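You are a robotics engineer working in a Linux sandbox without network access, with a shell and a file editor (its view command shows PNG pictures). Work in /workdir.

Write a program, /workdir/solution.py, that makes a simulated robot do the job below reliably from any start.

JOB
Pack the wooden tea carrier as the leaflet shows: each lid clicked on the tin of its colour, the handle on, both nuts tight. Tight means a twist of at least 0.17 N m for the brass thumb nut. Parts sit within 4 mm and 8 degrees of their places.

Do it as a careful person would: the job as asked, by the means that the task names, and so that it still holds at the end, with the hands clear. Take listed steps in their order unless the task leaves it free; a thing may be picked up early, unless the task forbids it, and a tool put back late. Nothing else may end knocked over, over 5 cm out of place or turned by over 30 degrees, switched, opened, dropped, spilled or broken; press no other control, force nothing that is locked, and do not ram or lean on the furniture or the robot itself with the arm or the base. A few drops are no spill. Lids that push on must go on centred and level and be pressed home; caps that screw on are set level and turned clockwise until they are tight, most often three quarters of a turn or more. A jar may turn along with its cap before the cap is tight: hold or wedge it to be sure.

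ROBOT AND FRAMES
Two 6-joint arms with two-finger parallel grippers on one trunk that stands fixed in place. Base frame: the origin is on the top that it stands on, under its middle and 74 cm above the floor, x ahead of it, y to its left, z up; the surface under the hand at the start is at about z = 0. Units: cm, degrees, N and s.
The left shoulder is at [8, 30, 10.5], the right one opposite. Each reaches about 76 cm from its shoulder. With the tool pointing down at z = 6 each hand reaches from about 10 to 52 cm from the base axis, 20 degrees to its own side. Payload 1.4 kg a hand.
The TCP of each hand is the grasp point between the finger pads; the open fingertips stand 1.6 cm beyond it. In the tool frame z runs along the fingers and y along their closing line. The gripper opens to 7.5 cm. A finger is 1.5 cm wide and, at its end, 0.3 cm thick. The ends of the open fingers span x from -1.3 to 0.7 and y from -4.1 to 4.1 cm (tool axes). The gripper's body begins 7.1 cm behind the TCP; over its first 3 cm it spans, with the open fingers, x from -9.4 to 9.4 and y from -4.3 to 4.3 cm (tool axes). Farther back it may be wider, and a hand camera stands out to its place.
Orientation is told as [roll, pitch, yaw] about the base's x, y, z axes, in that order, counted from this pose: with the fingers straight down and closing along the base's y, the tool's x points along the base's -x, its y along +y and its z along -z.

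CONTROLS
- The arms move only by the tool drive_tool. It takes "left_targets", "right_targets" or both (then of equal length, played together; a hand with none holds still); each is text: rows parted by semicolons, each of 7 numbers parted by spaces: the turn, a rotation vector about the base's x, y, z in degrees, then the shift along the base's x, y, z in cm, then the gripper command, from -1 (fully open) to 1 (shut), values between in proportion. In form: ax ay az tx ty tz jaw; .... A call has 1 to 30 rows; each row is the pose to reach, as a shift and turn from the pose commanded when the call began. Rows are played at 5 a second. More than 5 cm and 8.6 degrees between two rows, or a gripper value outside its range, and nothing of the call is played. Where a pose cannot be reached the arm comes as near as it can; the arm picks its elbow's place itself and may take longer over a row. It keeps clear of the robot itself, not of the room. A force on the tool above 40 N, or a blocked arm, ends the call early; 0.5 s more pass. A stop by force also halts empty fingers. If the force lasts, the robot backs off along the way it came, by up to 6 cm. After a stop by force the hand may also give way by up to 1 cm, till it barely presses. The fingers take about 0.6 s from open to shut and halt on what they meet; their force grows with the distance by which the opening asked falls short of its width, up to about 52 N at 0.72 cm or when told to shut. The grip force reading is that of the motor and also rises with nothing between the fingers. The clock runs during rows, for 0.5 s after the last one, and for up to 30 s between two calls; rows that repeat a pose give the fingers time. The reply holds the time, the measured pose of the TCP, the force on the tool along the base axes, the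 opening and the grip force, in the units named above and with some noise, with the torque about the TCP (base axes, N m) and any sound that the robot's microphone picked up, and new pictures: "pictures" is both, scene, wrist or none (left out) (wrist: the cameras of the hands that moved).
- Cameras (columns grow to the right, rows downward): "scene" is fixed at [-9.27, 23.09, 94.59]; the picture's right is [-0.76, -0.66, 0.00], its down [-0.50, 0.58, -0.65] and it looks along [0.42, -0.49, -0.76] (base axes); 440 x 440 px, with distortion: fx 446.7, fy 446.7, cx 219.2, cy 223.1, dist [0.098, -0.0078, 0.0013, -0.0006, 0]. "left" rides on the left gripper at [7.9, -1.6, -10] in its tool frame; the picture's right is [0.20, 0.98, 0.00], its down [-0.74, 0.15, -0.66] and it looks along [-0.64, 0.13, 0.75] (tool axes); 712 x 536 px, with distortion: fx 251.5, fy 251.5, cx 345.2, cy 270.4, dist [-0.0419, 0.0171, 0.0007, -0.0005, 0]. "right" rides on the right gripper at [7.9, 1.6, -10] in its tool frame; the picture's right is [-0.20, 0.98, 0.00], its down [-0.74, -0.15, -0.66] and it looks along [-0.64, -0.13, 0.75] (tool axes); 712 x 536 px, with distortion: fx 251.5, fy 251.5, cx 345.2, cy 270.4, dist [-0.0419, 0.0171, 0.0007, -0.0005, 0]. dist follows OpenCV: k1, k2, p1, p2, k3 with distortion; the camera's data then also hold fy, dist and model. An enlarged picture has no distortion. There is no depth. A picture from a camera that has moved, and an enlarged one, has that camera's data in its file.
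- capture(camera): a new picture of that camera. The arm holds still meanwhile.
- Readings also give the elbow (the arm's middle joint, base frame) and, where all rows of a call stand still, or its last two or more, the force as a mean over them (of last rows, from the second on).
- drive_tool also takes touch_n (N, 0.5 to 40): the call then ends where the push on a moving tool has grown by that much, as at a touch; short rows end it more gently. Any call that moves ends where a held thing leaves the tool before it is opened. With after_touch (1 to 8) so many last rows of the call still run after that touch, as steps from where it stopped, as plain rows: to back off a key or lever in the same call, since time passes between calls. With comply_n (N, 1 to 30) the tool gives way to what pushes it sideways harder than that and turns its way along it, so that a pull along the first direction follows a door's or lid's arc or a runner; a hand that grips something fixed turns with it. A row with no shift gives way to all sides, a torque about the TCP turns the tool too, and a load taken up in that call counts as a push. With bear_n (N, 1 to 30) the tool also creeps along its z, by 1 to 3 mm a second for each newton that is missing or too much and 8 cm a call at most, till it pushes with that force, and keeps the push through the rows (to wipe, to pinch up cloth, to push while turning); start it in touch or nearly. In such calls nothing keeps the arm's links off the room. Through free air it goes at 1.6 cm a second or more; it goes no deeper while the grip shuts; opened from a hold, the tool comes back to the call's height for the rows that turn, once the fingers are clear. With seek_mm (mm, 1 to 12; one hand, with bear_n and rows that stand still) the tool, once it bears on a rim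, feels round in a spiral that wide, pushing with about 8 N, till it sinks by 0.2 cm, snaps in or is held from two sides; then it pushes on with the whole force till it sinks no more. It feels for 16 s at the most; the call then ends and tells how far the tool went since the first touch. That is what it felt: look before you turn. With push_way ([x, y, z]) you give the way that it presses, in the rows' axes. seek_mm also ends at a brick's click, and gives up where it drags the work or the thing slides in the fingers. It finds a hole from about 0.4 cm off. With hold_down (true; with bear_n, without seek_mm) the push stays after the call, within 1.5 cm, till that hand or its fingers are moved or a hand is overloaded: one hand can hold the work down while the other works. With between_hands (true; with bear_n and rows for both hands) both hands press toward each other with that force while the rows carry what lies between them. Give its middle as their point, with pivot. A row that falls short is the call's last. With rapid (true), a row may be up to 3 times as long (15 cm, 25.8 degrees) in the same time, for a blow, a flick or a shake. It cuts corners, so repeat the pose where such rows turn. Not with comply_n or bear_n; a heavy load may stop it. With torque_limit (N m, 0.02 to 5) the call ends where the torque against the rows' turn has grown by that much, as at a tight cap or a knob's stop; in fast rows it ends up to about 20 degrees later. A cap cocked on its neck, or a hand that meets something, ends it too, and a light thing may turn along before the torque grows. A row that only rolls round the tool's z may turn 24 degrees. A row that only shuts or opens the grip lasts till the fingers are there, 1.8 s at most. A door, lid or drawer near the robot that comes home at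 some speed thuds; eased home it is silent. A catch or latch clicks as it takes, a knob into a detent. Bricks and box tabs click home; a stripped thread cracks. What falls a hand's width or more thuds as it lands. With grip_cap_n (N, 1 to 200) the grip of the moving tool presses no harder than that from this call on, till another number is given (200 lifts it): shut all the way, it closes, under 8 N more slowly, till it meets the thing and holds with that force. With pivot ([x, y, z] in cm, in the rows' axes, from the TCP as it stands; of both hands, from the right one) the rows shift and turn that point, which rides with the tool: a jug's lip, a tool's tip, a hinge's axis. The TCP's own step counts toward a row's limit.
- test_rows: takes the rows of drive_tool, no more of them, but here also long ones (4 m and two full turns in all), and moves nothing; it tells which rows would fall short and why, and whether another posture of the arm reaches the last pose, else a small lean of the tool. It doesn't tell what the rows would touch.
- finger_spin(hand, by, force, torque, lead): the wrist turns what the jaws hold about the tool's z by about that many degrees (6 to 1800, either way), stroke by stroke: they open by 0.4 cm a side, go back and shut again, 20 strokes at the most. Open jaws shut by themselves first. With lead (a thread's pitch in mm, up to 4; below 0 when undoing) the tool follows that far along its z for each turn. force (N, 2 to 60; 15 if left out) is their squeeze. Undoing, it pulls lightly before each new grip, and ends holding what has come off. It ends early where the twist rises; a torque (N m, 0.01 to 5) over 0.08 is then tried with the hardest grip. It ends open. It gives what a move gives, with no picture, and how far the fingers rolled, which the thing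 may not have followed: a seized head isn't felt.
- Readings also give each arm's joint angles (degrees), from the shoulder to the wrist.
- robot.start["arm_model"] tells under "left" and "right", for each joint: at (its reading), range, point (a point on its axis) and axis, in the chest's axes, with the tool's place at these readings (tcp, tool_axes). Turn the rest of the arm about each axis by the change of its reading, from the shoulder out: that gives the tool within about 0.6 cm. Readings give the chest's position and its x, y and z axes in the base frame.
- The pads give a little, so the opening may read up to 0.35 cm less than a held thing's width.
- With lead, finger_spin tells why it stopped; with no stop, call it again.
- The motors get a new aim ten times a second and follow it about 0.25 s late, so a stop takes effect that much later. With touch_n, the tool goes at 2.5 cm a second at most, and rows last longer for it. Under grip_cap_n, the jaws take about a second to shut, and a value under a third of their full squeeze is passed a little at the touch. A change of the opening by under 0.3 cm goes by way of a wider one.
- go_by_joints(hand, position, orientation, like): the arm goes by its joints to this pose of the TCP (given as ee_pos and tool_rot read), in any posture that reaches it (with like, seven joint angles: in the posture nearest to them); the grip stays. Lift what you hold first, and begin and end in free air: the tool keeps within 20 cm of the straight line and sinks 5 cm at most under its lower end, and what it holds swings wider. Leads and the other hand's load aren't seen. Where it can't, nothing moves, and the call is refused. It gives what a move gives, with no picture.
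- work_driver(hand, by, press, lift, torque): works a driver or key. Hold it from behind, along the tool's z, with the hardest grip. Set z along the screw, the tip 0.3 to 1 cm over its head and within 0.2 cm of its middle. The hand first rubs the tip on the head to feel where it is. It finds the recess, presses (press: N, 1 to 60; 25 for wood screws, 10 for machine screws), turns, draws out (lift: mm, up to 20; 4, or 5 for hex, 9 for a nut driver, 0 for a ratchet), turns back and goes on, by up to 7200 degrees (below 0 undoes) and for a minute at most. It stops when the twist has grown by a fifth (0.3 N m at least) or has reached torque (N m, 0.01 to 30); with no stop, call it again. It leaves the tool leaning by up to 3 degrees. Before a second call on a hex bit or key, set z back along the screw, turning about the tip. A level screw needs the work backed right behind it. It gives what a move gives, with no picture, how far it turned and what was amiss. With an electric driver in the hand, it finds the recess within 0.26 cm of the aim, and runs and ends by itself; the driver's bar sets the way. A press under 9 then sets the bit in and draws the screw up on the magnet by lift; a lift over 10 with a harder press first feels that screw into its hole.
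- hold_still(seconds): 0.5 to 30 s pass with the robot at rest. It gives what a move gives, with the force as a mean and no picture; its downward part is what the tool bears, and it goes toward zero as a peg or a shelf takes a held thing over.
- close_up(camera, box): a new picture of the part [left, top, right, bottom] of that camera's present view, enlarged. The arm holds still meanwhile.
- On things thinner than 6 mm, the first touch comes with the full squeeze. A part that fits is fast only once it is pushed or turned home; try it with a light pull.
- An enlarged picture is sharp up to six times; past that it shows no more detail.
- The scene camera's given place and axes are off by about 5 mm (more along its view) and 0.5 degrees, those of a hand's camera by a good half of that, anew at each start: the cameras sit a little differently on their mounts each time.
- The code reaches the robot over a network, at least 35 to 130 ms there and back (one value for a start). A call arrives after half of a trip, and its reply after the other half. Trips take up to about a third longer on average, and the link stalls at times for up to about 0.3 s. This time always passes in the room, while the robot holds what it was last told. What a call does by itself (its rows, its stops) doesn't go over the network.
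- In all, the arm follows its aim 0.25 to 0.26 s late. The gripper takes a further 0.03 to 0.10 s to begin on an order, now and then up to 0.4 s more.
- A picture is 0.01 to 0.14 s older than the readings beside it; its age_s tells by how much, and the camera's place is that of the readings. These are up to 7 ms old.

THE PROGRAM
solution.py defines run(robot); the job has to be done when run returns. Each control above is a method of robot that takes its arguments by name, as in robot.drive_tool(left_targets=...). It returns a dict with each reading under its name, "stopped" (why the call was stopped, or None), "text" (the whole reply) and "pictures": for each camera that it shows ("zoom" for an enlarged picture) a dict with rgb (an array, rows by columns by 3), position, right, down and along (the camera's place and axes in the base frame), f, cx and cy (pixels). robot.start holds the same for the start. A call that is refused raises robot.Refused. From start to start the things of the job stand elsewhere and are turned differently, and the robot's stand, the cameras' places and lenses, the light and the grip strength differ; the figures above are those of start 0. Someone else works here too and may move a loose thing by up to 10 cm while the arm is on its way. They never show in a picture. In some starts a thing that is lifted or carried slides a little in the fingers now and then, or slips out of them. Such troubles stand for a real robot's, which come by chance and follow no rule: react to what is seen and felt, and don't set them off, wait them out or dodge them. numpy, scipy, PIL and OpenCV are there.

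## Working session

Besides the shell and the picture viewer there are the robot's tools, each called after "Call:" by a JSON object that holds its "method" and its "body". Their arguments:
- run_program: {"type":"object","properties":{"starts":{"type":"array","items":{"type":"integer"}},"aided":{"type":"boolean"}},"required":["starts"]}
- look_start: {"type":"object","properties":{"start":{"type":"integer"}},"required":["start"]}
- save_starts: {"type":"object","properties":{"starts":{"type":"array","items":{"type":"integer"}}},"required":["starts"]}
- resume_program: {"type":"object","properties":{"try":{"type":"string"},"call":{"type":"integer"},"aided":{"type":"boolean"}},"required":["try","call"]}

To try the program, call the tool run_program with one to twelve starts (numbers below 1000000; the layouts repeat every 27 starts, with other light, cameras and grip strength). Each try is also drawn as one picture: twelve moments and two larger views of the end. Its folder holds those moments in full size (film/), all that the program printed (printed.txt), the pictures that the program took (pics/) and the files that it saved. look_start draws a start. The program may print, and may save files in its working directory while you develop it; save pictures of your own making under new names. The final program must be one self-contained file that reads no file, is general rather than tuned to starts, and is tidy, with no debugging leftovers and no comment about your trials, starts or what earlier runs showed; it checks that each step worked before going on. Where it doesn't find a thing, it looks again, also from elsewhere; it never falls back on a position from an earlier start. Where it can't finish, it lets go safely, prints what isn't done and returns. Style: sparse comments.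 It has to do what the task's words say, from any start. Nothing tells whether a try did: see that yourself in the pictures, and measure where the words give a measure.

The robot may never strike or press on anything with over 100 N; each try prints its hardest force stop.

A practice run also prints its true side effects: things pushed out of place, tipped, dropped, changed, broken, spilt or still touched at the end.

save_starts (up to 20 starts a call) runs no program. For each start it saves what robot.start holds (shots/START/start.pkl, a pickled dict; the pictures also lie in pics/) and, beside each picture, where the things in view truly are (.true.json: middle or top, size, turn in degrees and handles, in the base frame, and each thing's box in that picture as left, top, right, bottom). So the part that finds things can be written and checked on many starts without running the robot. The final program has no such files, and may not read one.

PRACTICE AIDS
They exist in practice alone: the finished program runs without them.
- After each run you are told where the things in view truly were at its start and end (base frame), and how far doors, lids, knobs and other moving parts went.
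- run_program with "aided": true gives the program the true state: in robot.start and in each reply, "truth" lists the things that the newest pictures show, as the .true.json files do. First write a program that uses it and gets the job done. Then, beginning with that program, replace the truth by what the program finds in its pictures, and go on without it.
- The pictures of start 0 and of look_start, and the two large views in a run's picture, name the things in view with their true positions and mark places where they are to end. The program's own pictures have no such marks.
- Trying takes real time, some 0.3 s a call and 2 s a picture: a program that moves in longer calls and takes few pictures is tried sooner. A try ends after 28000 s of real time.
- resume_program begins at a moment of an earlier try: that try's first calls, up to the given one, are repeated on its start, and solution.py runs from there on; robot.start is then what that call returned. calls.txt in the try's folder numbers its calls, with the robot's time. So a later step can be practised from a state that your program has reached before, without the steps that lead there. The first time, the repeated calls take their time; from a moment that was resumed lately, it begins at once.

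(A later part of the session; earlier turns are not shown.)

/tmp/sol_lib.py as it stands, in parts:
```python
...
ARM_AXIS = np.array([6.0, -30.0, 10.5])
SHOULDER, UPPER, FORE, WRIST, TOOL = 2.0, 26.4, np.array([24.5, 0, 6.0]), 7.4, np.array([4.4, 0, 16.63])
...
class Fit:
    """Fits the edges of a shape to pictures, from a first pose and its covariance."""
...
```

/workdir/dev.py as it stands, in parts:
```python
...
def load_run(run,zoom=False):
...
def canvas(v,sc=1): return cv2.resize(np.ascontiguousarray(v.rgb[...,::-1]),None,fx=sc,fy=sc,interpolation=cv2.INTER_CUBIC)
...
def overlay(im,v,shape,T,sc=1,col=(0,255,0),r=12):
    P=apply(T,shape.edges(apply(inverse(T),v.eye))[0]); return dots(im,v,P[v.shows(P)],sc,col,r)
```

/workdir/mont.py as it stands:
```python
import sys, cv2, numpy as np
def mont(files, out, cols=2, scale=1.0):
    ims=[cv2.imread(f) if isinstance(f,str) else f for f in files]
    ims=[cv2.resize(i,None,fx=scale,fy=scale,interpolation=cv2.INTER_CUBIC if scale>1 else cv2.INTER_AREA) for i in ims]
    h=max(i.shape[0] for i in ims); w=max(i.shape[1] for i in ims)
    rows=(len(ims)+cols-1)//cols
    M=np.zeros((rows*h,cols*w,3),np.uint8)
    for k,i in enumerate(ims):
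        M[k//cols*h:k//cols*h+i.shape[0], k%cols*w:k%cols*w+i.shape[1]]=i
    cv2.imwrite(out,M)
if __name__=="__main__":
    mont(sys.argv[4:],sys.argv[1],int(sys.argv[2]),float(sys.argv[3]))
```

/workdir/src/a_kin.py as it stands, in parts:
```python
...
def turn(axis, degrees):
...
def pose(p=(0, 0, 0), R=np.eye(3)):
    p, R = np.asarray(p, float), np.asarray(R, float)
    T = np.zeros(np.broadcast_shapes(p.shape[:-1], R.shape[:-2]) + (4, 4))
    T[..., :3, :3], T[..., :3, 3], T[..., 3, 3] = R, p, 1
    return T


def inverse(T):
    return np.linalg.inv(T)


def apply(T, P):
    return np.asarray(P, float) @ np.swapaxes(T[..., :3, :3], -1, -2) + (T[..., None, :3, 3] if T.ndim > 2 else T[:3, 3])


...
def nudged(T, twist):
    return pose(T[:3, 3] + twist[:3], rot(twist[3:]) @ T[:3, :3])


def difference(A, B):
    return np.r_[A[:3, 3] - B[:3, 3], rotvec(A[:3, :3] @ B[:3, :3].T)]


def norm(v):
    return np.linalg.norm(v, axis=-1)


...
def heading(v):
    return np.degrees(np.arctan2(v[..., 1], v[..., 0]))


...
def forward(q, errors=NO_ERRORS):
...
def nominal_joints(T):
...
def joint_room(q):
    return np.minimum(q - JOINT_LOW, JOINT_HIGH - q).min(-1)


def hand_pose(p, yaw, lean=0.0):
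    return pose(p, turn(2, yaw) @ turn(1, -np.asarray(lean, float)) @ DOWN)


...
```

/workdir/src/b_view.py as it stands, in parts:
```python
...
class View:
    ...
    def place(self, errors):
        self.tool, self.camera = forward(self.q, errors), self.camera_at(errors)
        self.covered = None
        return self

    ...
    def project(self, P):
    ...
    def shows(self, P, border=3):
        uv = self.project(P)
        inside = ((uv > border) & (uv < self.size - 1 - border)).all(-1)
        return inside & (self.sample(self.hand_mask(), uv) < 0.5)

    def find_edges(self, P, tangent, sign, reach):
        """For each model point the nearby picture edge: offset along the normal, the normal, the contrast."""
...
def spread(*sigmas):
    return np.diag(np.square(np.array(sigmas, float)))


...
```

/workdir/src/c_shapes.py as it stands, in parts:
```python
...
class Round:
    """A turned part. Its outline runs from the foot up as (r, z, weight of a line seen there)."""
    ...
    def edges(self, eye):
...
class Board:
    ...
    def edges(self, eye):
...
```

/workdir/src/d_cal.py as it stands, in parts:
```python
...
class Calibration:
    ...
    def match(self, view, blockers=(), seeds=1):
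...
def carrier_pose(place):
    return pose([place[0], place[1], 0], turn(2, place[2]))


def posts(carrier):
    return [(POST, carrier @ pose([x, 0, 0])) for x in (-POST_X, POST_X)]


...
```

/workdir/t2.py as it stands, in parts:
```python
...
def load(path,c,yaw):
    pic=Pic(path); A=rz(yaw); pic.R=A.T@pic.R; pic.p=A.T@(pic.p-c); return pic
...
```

View /workdir/v/a.png

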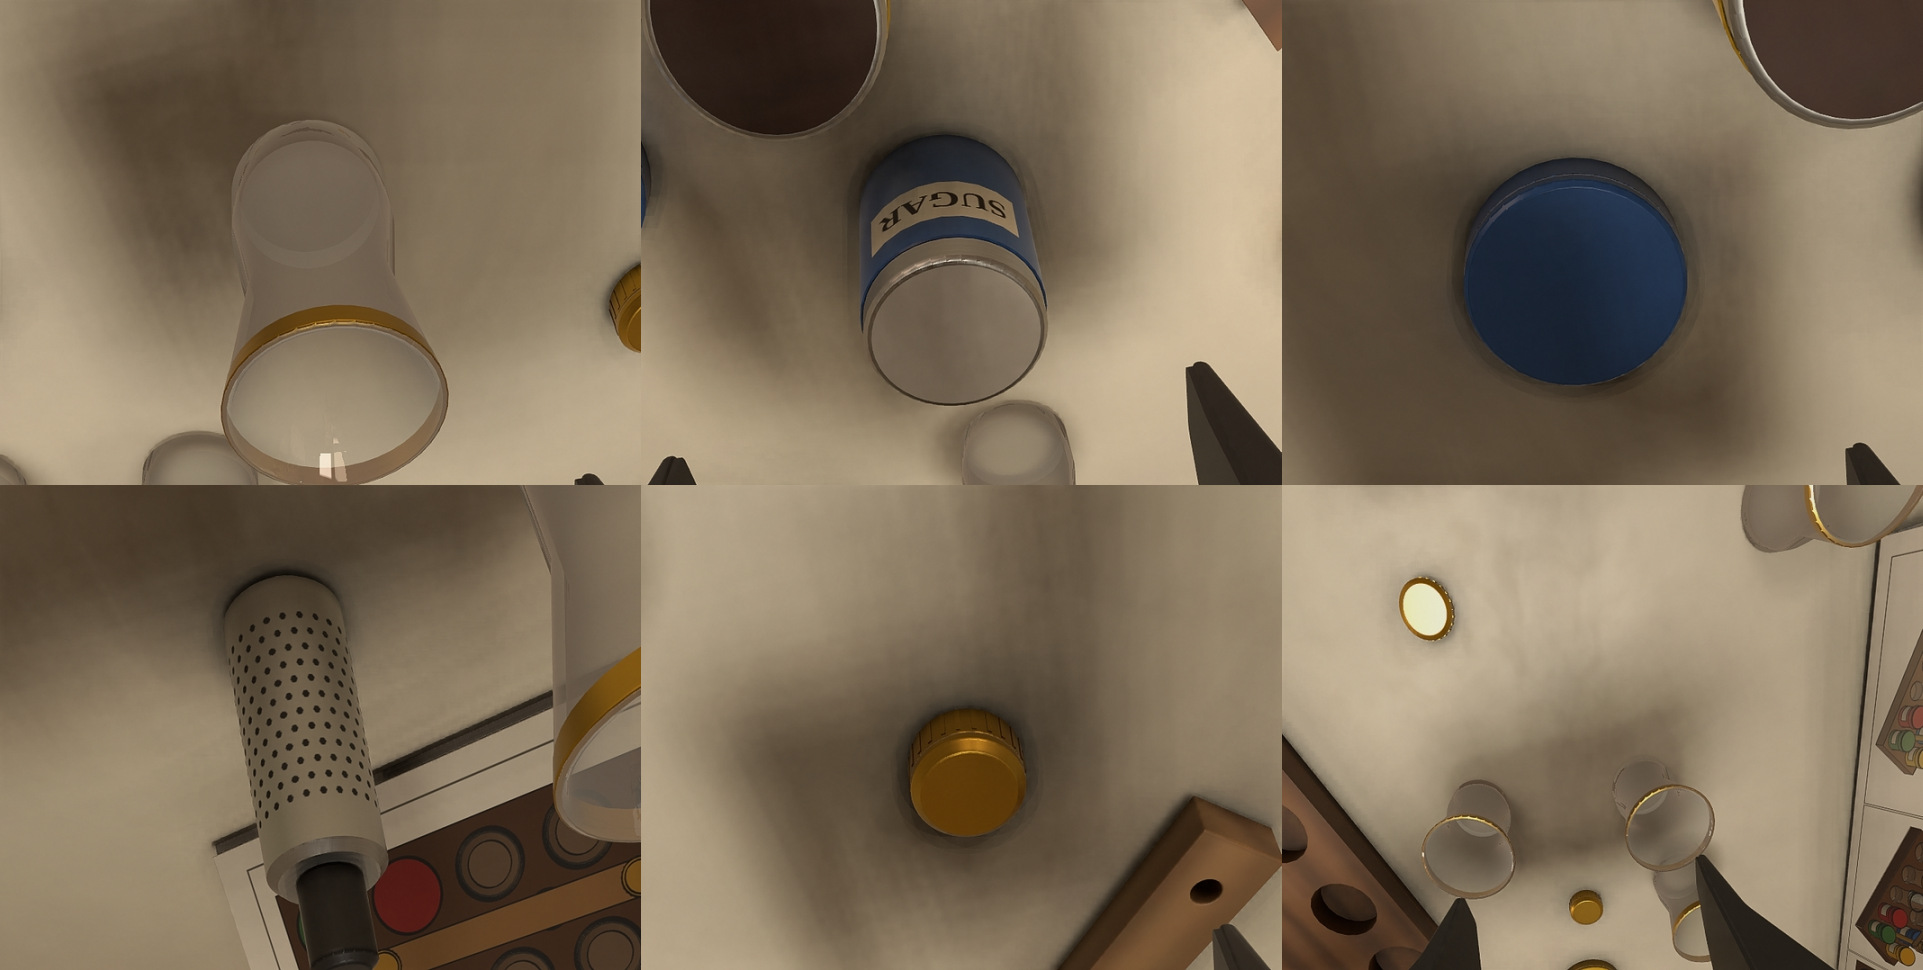

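View /workdir/start0/pics/000_scene.png

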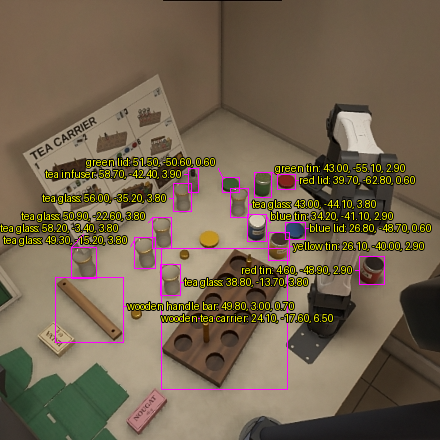

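```bash
cd /workdir && cat > t7.py <<'E'
from dev import *
run='runs/007_start0'
L,V=load_run(run,zoom=True); cal=pickle.load(open(run+'/cal.pkl','rb'))
for v in V: v.place(cal.errors)
Z_=[v for v in V if 'zoom' in v.name]
print([v.name for v in Z_],[ (round(v.f),v.size) for v in Z_])
print(cal.state[-3:],L[0]['truth'][0])
S={'glass':(Round([(1.7,0,0),(1.93,0.25,0),(1.95,1.6,0),(1.7,4.0,0),(2.0,6,0),(2.3,7.25,1),(2.35,7.65,1)]),(38.8,-13.7)),
 'tin':(Round([(2.33,0,0),(2.33,4.9,1),(2.25,4.91,0),(2.25,5.8,1)]),(34.2,-41.1)),
 'lid':(Round([(2.6,0,0),(2.6,1.05,.5),(2.45,1.2,.5)]),(26.8,-48.7)),
 'inf':(Round([(1.25,0,0),(1.25,6.2,1),(.65,6.21,0),(.65,7.8,1)]),(58.7,-42.4)),
 'nut':(Round([(1.15,0,0),(1.15,1.15,.5),(.95,1.4,.5)]),(40.2,-3.3))}
ims=[]
for (k,(s,p)),v in zip(S.items(),Z_):
    best=None
    for dx in (-1.5,-.75,0,.75,1.5):
      for dy in (-1.5,-.75,0,.75,1.5):
        f=Fit([v],s,pose([p[0]+dx,p[1]+dy,0]),spread(1,1,.1,.2,.2,.01),0.5)
        if best is None or f.support>best.support: best=f
    f=best
    print(k,f.support,f.count,f.pose[:3,3],v.eye)
    ims.append(overlay(canvas(v),v,s,f.pose,r=20))
mont(ims,'v/a.png',3,0.9)
E
python3 t7.py
```

```text
['027_zoom', '032_zoom', '037_zoom', '042_zoom', '047_zoom'] [(1063, array([712, 539])), (1068, array([712, 539])), (1065, array([712, 539])), (1053, array([712, 539])), (1066, array([712, 539]))]
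[ 23.679 -17.273 279.921] {'name': 'wooden tea carrier', 'centre': [24.1, -17.6, 6.5], 'size': [31.6, 14.8, 12.9], 'yaw': -80.0, 'tilt': 0, 'foot_top_z': [0.0, 12.9]}
glass 0.7542857142857143 132 [ 38.439 -13.314  -0.042] [ 24.541 -18.007  21.994]
tin 0.7134831460674157 127 [ 33.766 -40.708   0.118] [ 20.782 -33.629  24.903]
lid 0.8403041825095057 142 [ 26.449 -48.317  -0.044] [ 19.098 -38.943  21.489]
inf 0.6218487394957983 74 [ 58.602 -42.017   0.024] [ 41.084 -35.741  15.304]
nut 0.6307692307692307 47 [39.802 -2.981  0.042] [28.623 -9.442 18.641]
```

View /workdir/v/a.png

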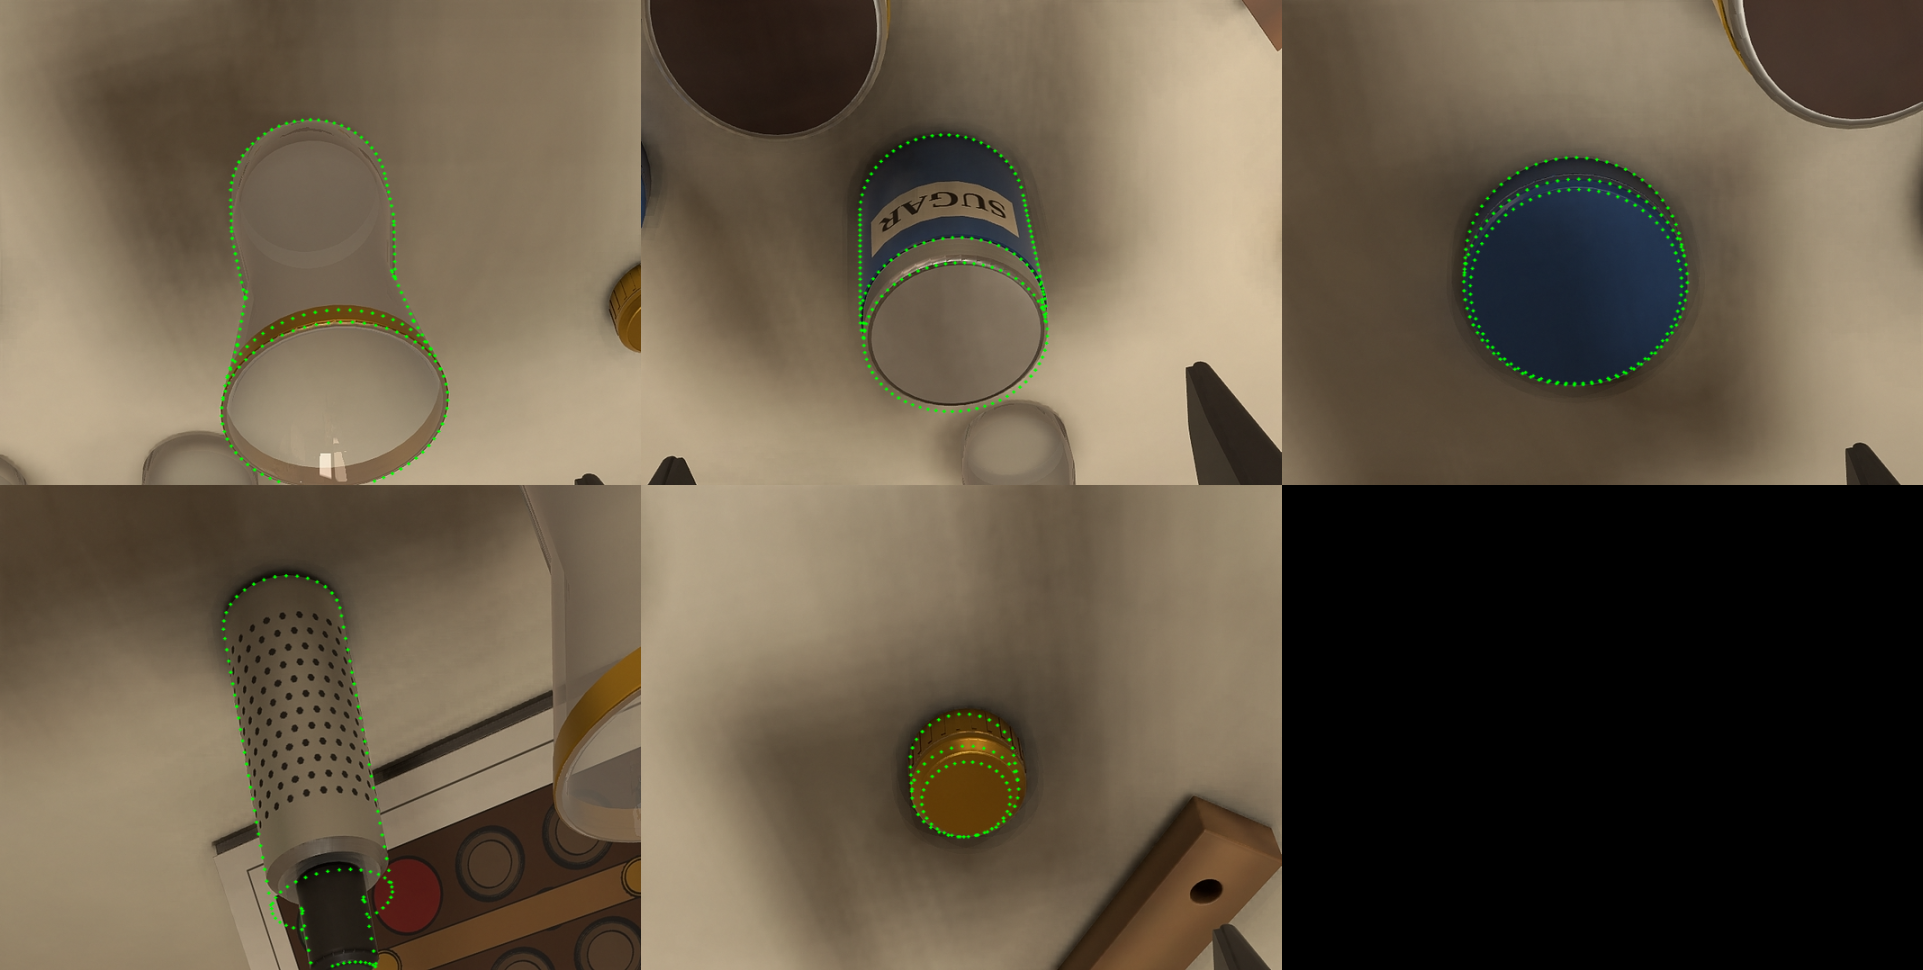

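```bash
cd /workdir && cat > prof.py <<'E'
from dev import *
def fit_profile(items,make,th,sig,reaches=(8,6,4,3,3,2.5),tiltsd=0.15,zsd=0.03):
    """items: list of [view,pose]; joint fit of shape params and per-item pose"""
    th0=np.array(th,float); th=th0.copy(); n=len(th); P0=[T.copy() for _,T in items]
    for reach in reaches:
        N=n+6*len(items); H=np.zeros((N,N)); g=np.zeros(N); sup=[]
        H[:n,:n]+=np.diag(1/np.square(sig)); g[:n]-=(th-th0)/np.square(sig)
        for k,it in enumerate(items):
            v,T=it; eye=apply(inverse(T),v.eye); s=make(th)
            P,t,sg,w=s.edges(eye); Pw=apply(T,P); keep=v.shows(Pw)
            rr=reach*max(v.f/1000,0.5)
            off,nrm,con=v.find_edges(Pw,t@T[:3,:3].T,sg,rr); uv=v.project(Pw)
            J=np.zeros((len(P),N))
            for i in range(n):
                d=th.copy(); d[i]+=1e-7; P2=make(d).edges(eye)[0]
                if len(P2)!=len(P): d[i]-=2e-7; P2=make(d).edges(eye)[0]; J[:,i]=-((v.project(apply(T,P2))-uv)*nrm).sum(1)*1e7
                else: J[:,i]=((v.project(apply(T,P2))-uv)*nrm).sum(1)*1e7
            G=np.stack([((v.project(Pw+0.01*e)-uv)*nrm).sum(1)*100 for e in (X,Y,Z)],1)
            J[:,n+6*k:n+6*k+6]=np.c_[G,np.radians(np.cross(Pw-T[:3,3],G))]
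            W=keep*(con>0.012)*w/(1+(off/(0.6*rr))**2)**2
            H+=J.T@(W[:,None]*J); g+=J.T@(W*off); sup.append(((abs(off)<1.2)&keep).sum()/max(keep.sum(),1))
            pr=1/np.square([3,3,zsd,tiltsd,tiltsd,.01]); sl=slice(n+6*k,n+6*k+6)
            H[sl,sl]+=np.diag(pr); g[sl]-=pr*difference(T,pose([*P0[k][:2,3],round(P0[k][2,3]*2)/2 if abs(P0[k][2,3])<.25 else P0[k][2,3]]))
        x=np.linalg.solve(H,g); th+=x[:n]
        for k,it in enumerate(items): it[1]=nudged(it[1],x[n+6*k:n+6*k+6])
    return th,np.sqrt(np.diag(np.linalg.inv(H))[:n]),np.round(sup,2)
def crop(v,shape,T,size=600,r=14,plain=False):
    uv=v.project(apply(T,shape.edges(apply(inverse(T),v.eye))[0])); lo,hi=uv.min(0),uv.max(0); c=(lo+hi)/2; h=(hi-lo).max()*0.58
    sc=size/2/h; M=np.array([[sc,0,size/2-sc*c[0]],[0,sc,size/2-sc*c[1]]])
    im=cv2.warpAffine(np.ascontiguousarray(v.rgb[...,::-1]),M,(size,size),flags=cv2.INTER_CUBIC)
    im=np.clip(im*1.35,0,255).astype(np.uint8)
    if not plain:
      for u in uv@M[:,:2].T+M[:,2]: cv2.circle(im,(int(u[0]*16),int(u[1]*16)),r,(0,255,0),-1,cv2.LINE_AA,4)
    return im
E
cat > t7.py <<'E'
from prof import *
run='runs/007_start0'
L,V=load_run(run,zoom=True); cal=pickle.load(open(run+'/cal.pkl','rb'))
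for v in V: v.place(cal.errors)
Z_=[v for v in V if 'zoom' in v.name]
S={'glass':(lambda t:Round([(t[0],0,0),(t[1],0.25,0),(t[2],1.6,0),(t[3],t[4],0),(t[5],5.8,0),(t[6],t[7],1),(t[8],t[9],1)]),[1.7,1.93,1.95,1.7,4,2,2.3,7.1,2.35,7.65],[.05,.05,.05,.1,.3,.1,.1,.3,.05,.1],(38.44,-13.31)),
 'tin':(lambda t:Round([(t[0],0,0),(t[0],t[1],1),(t[2],t[1]+.01,0),(t[2],t[3],1)]),[2.33,4.9,2.22,5.65],[.03,.2,.1,.2],(33.77,-40.7)),
 'lid':(lambda t:Round([(t[0],0,0),(t[0],t[1],.5),(t[2],t[3],.5)]),[2.6,.9,2.5,1.2],[.05,.3,.1,.1],(26.45,-48.32)),
 'inf':(lambda t:Round([(t[0],0,0),(t[0],t[1],1),(t[2],t[3],1),(t[4],t[3]+.01,0),(t[4],t[5],1)]),[1.25,5.6,1.0,5.9,.65,7.7],[.03,.3,.2,.3,.1,.2],(58.6,-42.02)),
 'nut':(lambda t:Round([(t[0],0,0),(t[0],t[1],.5),(t[2],t[3],.5)]),[1.2,.95,1.0,1.25],[.1,.2,.2,.2],(39.83,-2.98))}
ims=[]
for (k,(mk,th,sg,p)),v in zip(S.items(),Z_):
    it=[[v,pose([*p,0])]]
    th,sd,sup=fit_profile(it,mk,th,sg)
    print(k,th,sd,sup,it[0][1][:3,3])
    ims.append(crop(v,mk(th),it[0][1],640))
mont(ims,'v/a.png',3,1)
E
python3 t7.py
```

```text
glass [1.7   1.885 1.932 1.712 4.111 2.015 2.256 7.029 2.357 7.625] [0.05  0.011 0.008 0.008 0.058 0.01  0.01  0.029 0.006 0.022] [0.97] [ 38.371 -13.348  -0.002]
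tin [2.349 4.992 2.189 5.691] [0.005 0.025 0.005 0.021] [0.91] [ 33.837 -40.74    0.002]
lid [2.592 1.038 2.506 1.184] [0.006 0.018 0.006 0.016] [0.87] [ 26.434 -48.299  -0.   ]
inf [1.271 5.525 0.954 5.883 0.692 7.599] [0.004 0.015 0.008 0.016 0.005 0.018] [0.81] [ 58.656 -42.032   0.   ]
nut [1.223 1.053 1.067 1.323] [0.007 0.021 0.006 0.019] [0.67] [39.763 -2.94   0.   ]
```

View /workdir/v/a.png

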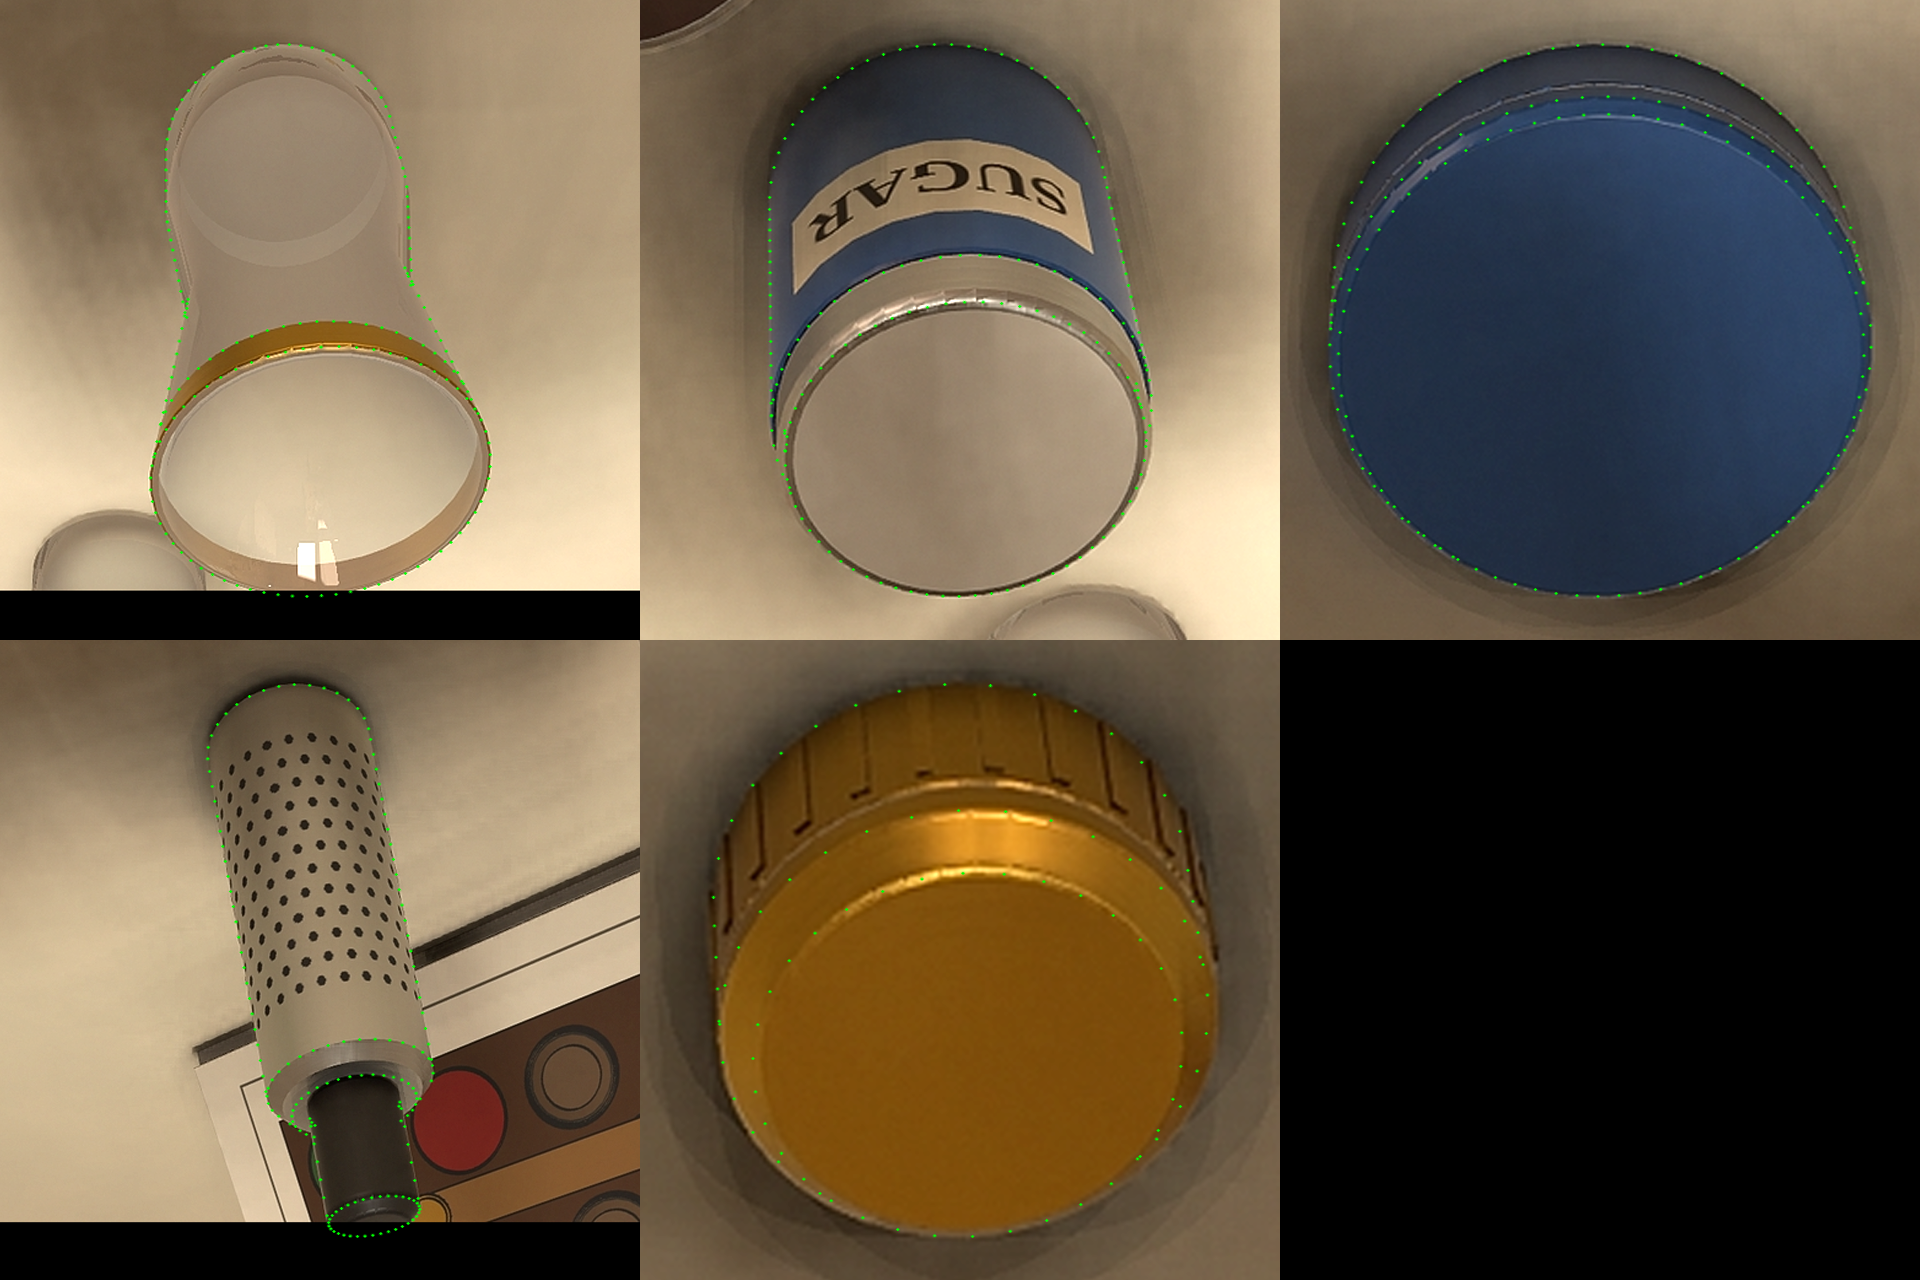

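```bash
cd /workdir && ls runs/005_start0/pics/*zoom.png; python3 mont.py v/a.png 4 0.68 runs/005_start0/pics/*zoom.png
```

```text
runs/005_start0/pics/002_zoom.png
runs/005_start0/pics/003_zoom.png
runs/005_start0/pics/004_zoom.png
runs/005_start0/pics/005_zoom.png
runs/005_start0/pics/006_zoom.png
runs/005_start0/pics/008_zoom.png
runs/005_start0/pics/009_zoom.png
runs/005_start0/pics/010_zoom.png
runs/005_start0/pics/011_zoom.png
runs/005_start0/pics/013_zoom.png
runs/005_start0/pics/015_zoom.png
runs/005_start0/pics/018_zoom.png
runs/005_start0/pics/021_zoom.png
runs/005_start0/pics/023_zoom.png
runs/005_start0/pics/026_zoom.png
runs/005_start0/pics/029_zoom.png
runs/005_start0/pics/033_zoom.png
runs/005_start0/pics/036_zoom.png
runs/005_start0/pics/038_zoom.png
runs/005_start0/pics/041_zoom.png
runs/005_start0/pics/043_zoom.png
```

View /workdir/v/a.png

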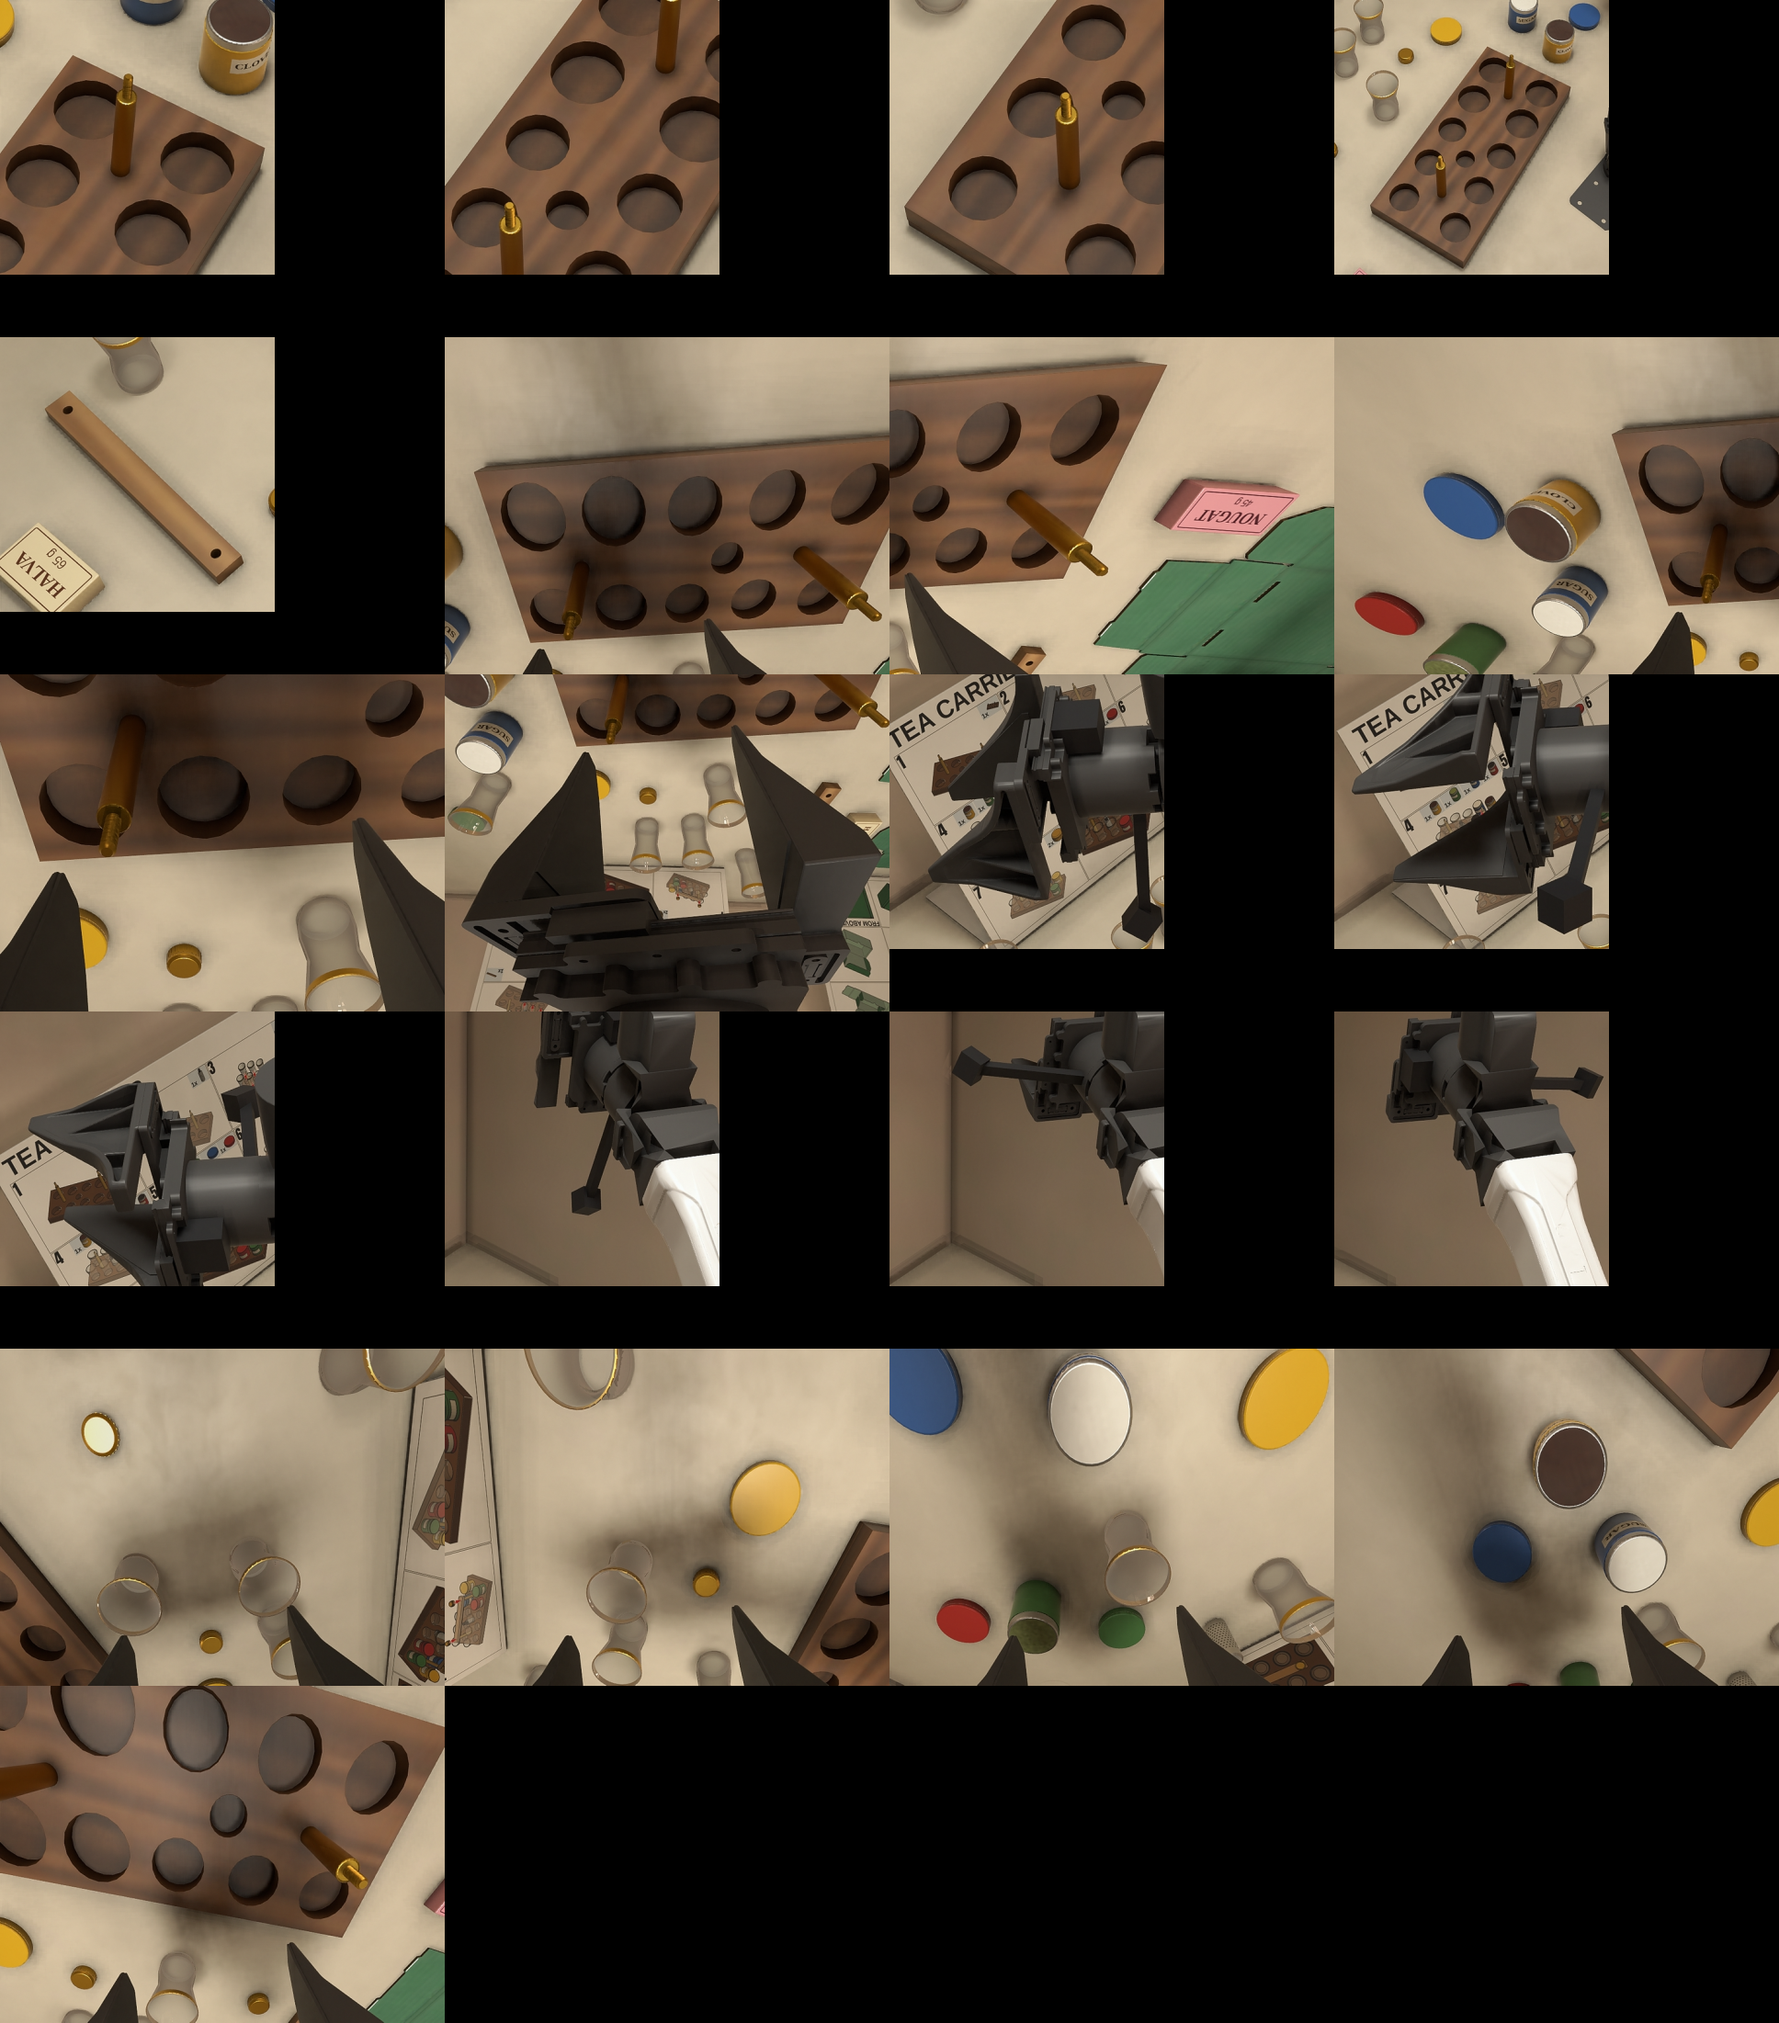

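```bash
cd /workdir && cat > t8.py <<'E'
from prof import *
mk=lambda t:Round([(t[0],2.6,0),(t[0],t[1],.5),(t[2],t[1]+.01,0),(t[2],t[3],.0),(t[2]-.06,t[3]+.08,.3)],foot=0)
items=[]
for run in ['runs/005_start0','runs/007_start0','runs/006_start1','runs/006_start4','runs/006_start14','runs/006_start22']:
    L,V=load_run(run,zoom=True); cal=pickle.load(open((run if '005' not in run else 'runs/007_start0')+'/cal.pkl','rb'))
    for v in V:
        f=cal.match(v)
        if f.count<250 or f.support<.75: continue
        for s,T in posts(f.pose):
            top=apply(T,[[0,0,12.9],[0,0,10]])
            if v.shows(top,10).all() and v.f/norm(top[0]-v.eye)>(15): items.append([v,T.copy()]); print(run,v.name,round(v.f/norm(top[0]-v.eye)),f.support)
pickle.dump([(v.name,T) for v,T in items],open('/tmp/x.pkl','wb'))
ims=[]
class Top:
    def __init__(s,m): s.m=m
    def edges(s,eye):
        e=s.m.edges(eye); k=e[0][:,2]>9; return tuple(x[k] for x in e)
s=mk([.62,10.7,.3,12.8])
for v,T in items[:12]: ims.append(crop(v,Top(s),T,420))
mont(ims,'v/a.png',4,1)
E
python3 t8.py
```

```text
runs/005_start0 008_zoom 21 0.9892344497607656
runs/005_start0 008_zoom 26 0.9892344497607656
runs/005_start0 009_zoom 24 0.9977324263038548
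runs/005_start0 013_zoom 23 0.9979633401221996
runs/005_start0 043_zoom 28 0.9838709677419355
```

View /workdir/v/a.png

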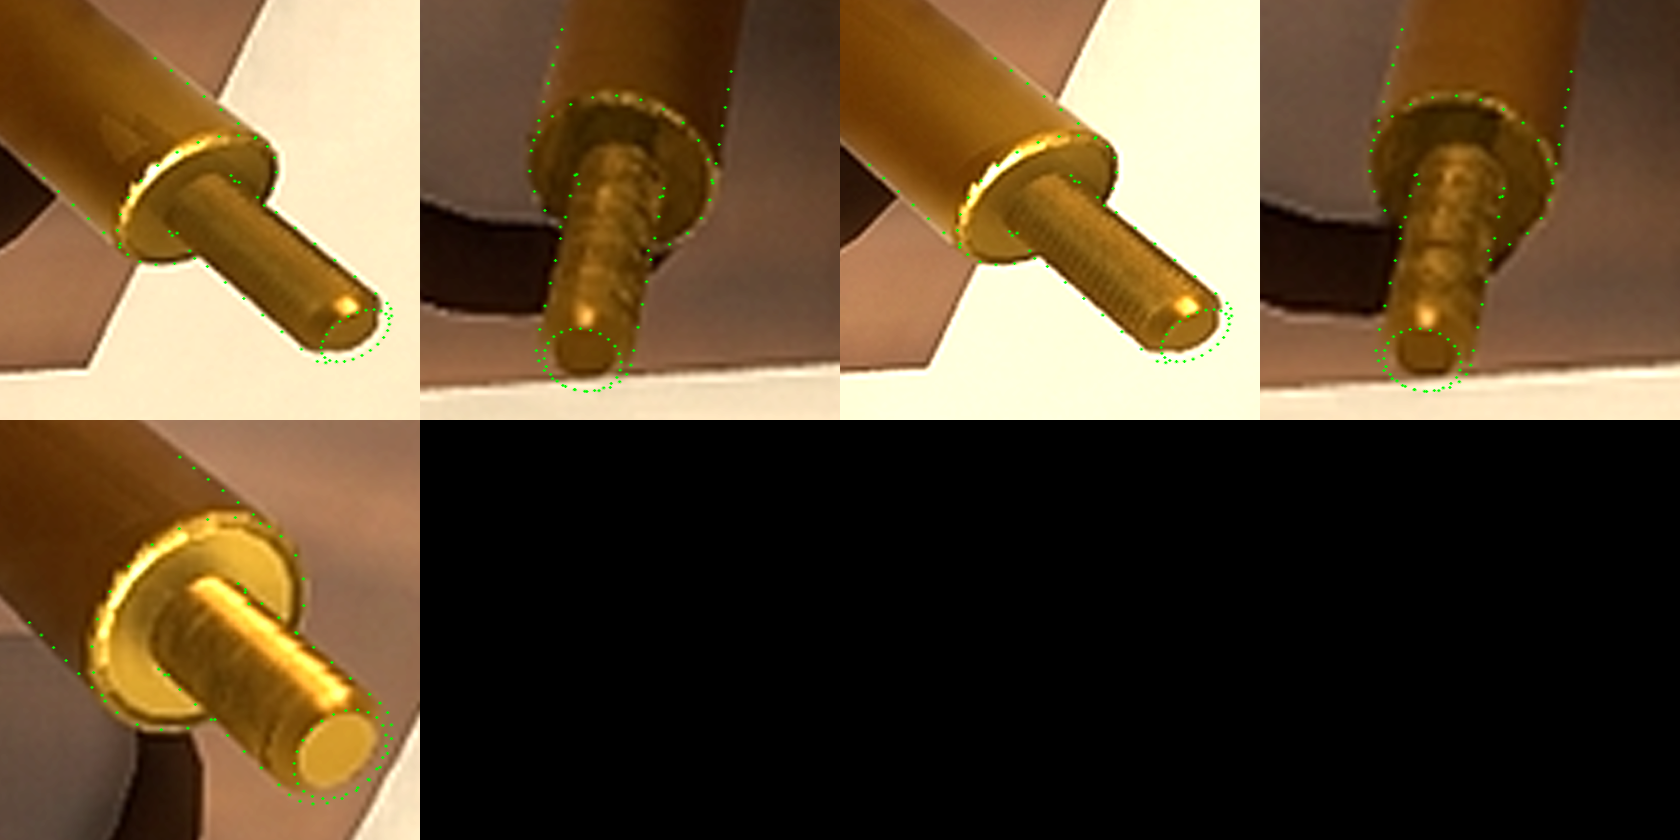

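```bash
cd /workdir && cat > t9.py <<'E'
from dev import *
st=pickle.load(open('shots/0/start.pkl','rb'))
for j in st['arm_model']['right']['joints']: print(j)
def minlean(p,yaw):
    # outward lean needed (about tangential axis) 
    for l in np.arange(0,40,.5):
        az=heading(np.array(p)-ARM_AXIS)
        T=hand_pose(p,yaw); 
        az=heading(T[:3,3]-T[:3,:3]@TOOL-ARM_AXIS)
        T=pose(p,turn(2,az)@turn(1,-l)@turn(2,-az)@T[:3,:3]); q=nominal_joints(T)
        if joint_room(q)>0 and norm(forward(q)[:3,3]-p)<.01: return l
    return 99
for z in (2,7,13.5,14.5,15.2,16):
    print('z',z)
    for rel in (0,45,90,115):
        print('  rel',rel,' '.join('%d:%g'%(r,minlean([6+r,-30,z],rel+ (0 if rel==0 else 0))) for r in (9,11,13,15,17,19,22,26,30,33,36,40,44,48,52,58,63)))
for s in range(27):
    t=json.load(open(glob.glob(f'shots/{s}/pics/*scene.true.json')[0]))
    t=t if isinstance(t,list) else t['things']
    c=[x for x in t if 'carrier' in x['name'] and 'wood' in x['name']]
    if not c: print(s,'none'); continue
    c=c[0]; T=carrier_pose([*c['centre'][:2],c['yaw']])
    P=apply(T,[[0,0,0],[-9.3,0,0],[9.3,0,0]]); 
    print(s,c['centre'][:2],c['yaw'],norm(P[:,:2]-ARM_AXIS[:2]).round(1),'bar',[minlean([*P[0,:2],14.8],c['yaw']+k) for k in (0,180)],'nuts',[[minlean([*p[:2],14.5],heading(p-ARM_AXIS)+k) for k in (-60,0,60)] for p in P[1:]])
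E
python3 t9.py
```

```text
Traceback (most recent call last):
  File "/workdir/t9.py", line 3, in <module>
    for j in st['arm_model']['right']['joints']: print(j)
             ~~~~~~~~~~~~~~~~~~~~~~~~^^^^^^^^^^
KeyError: 'joints'
```

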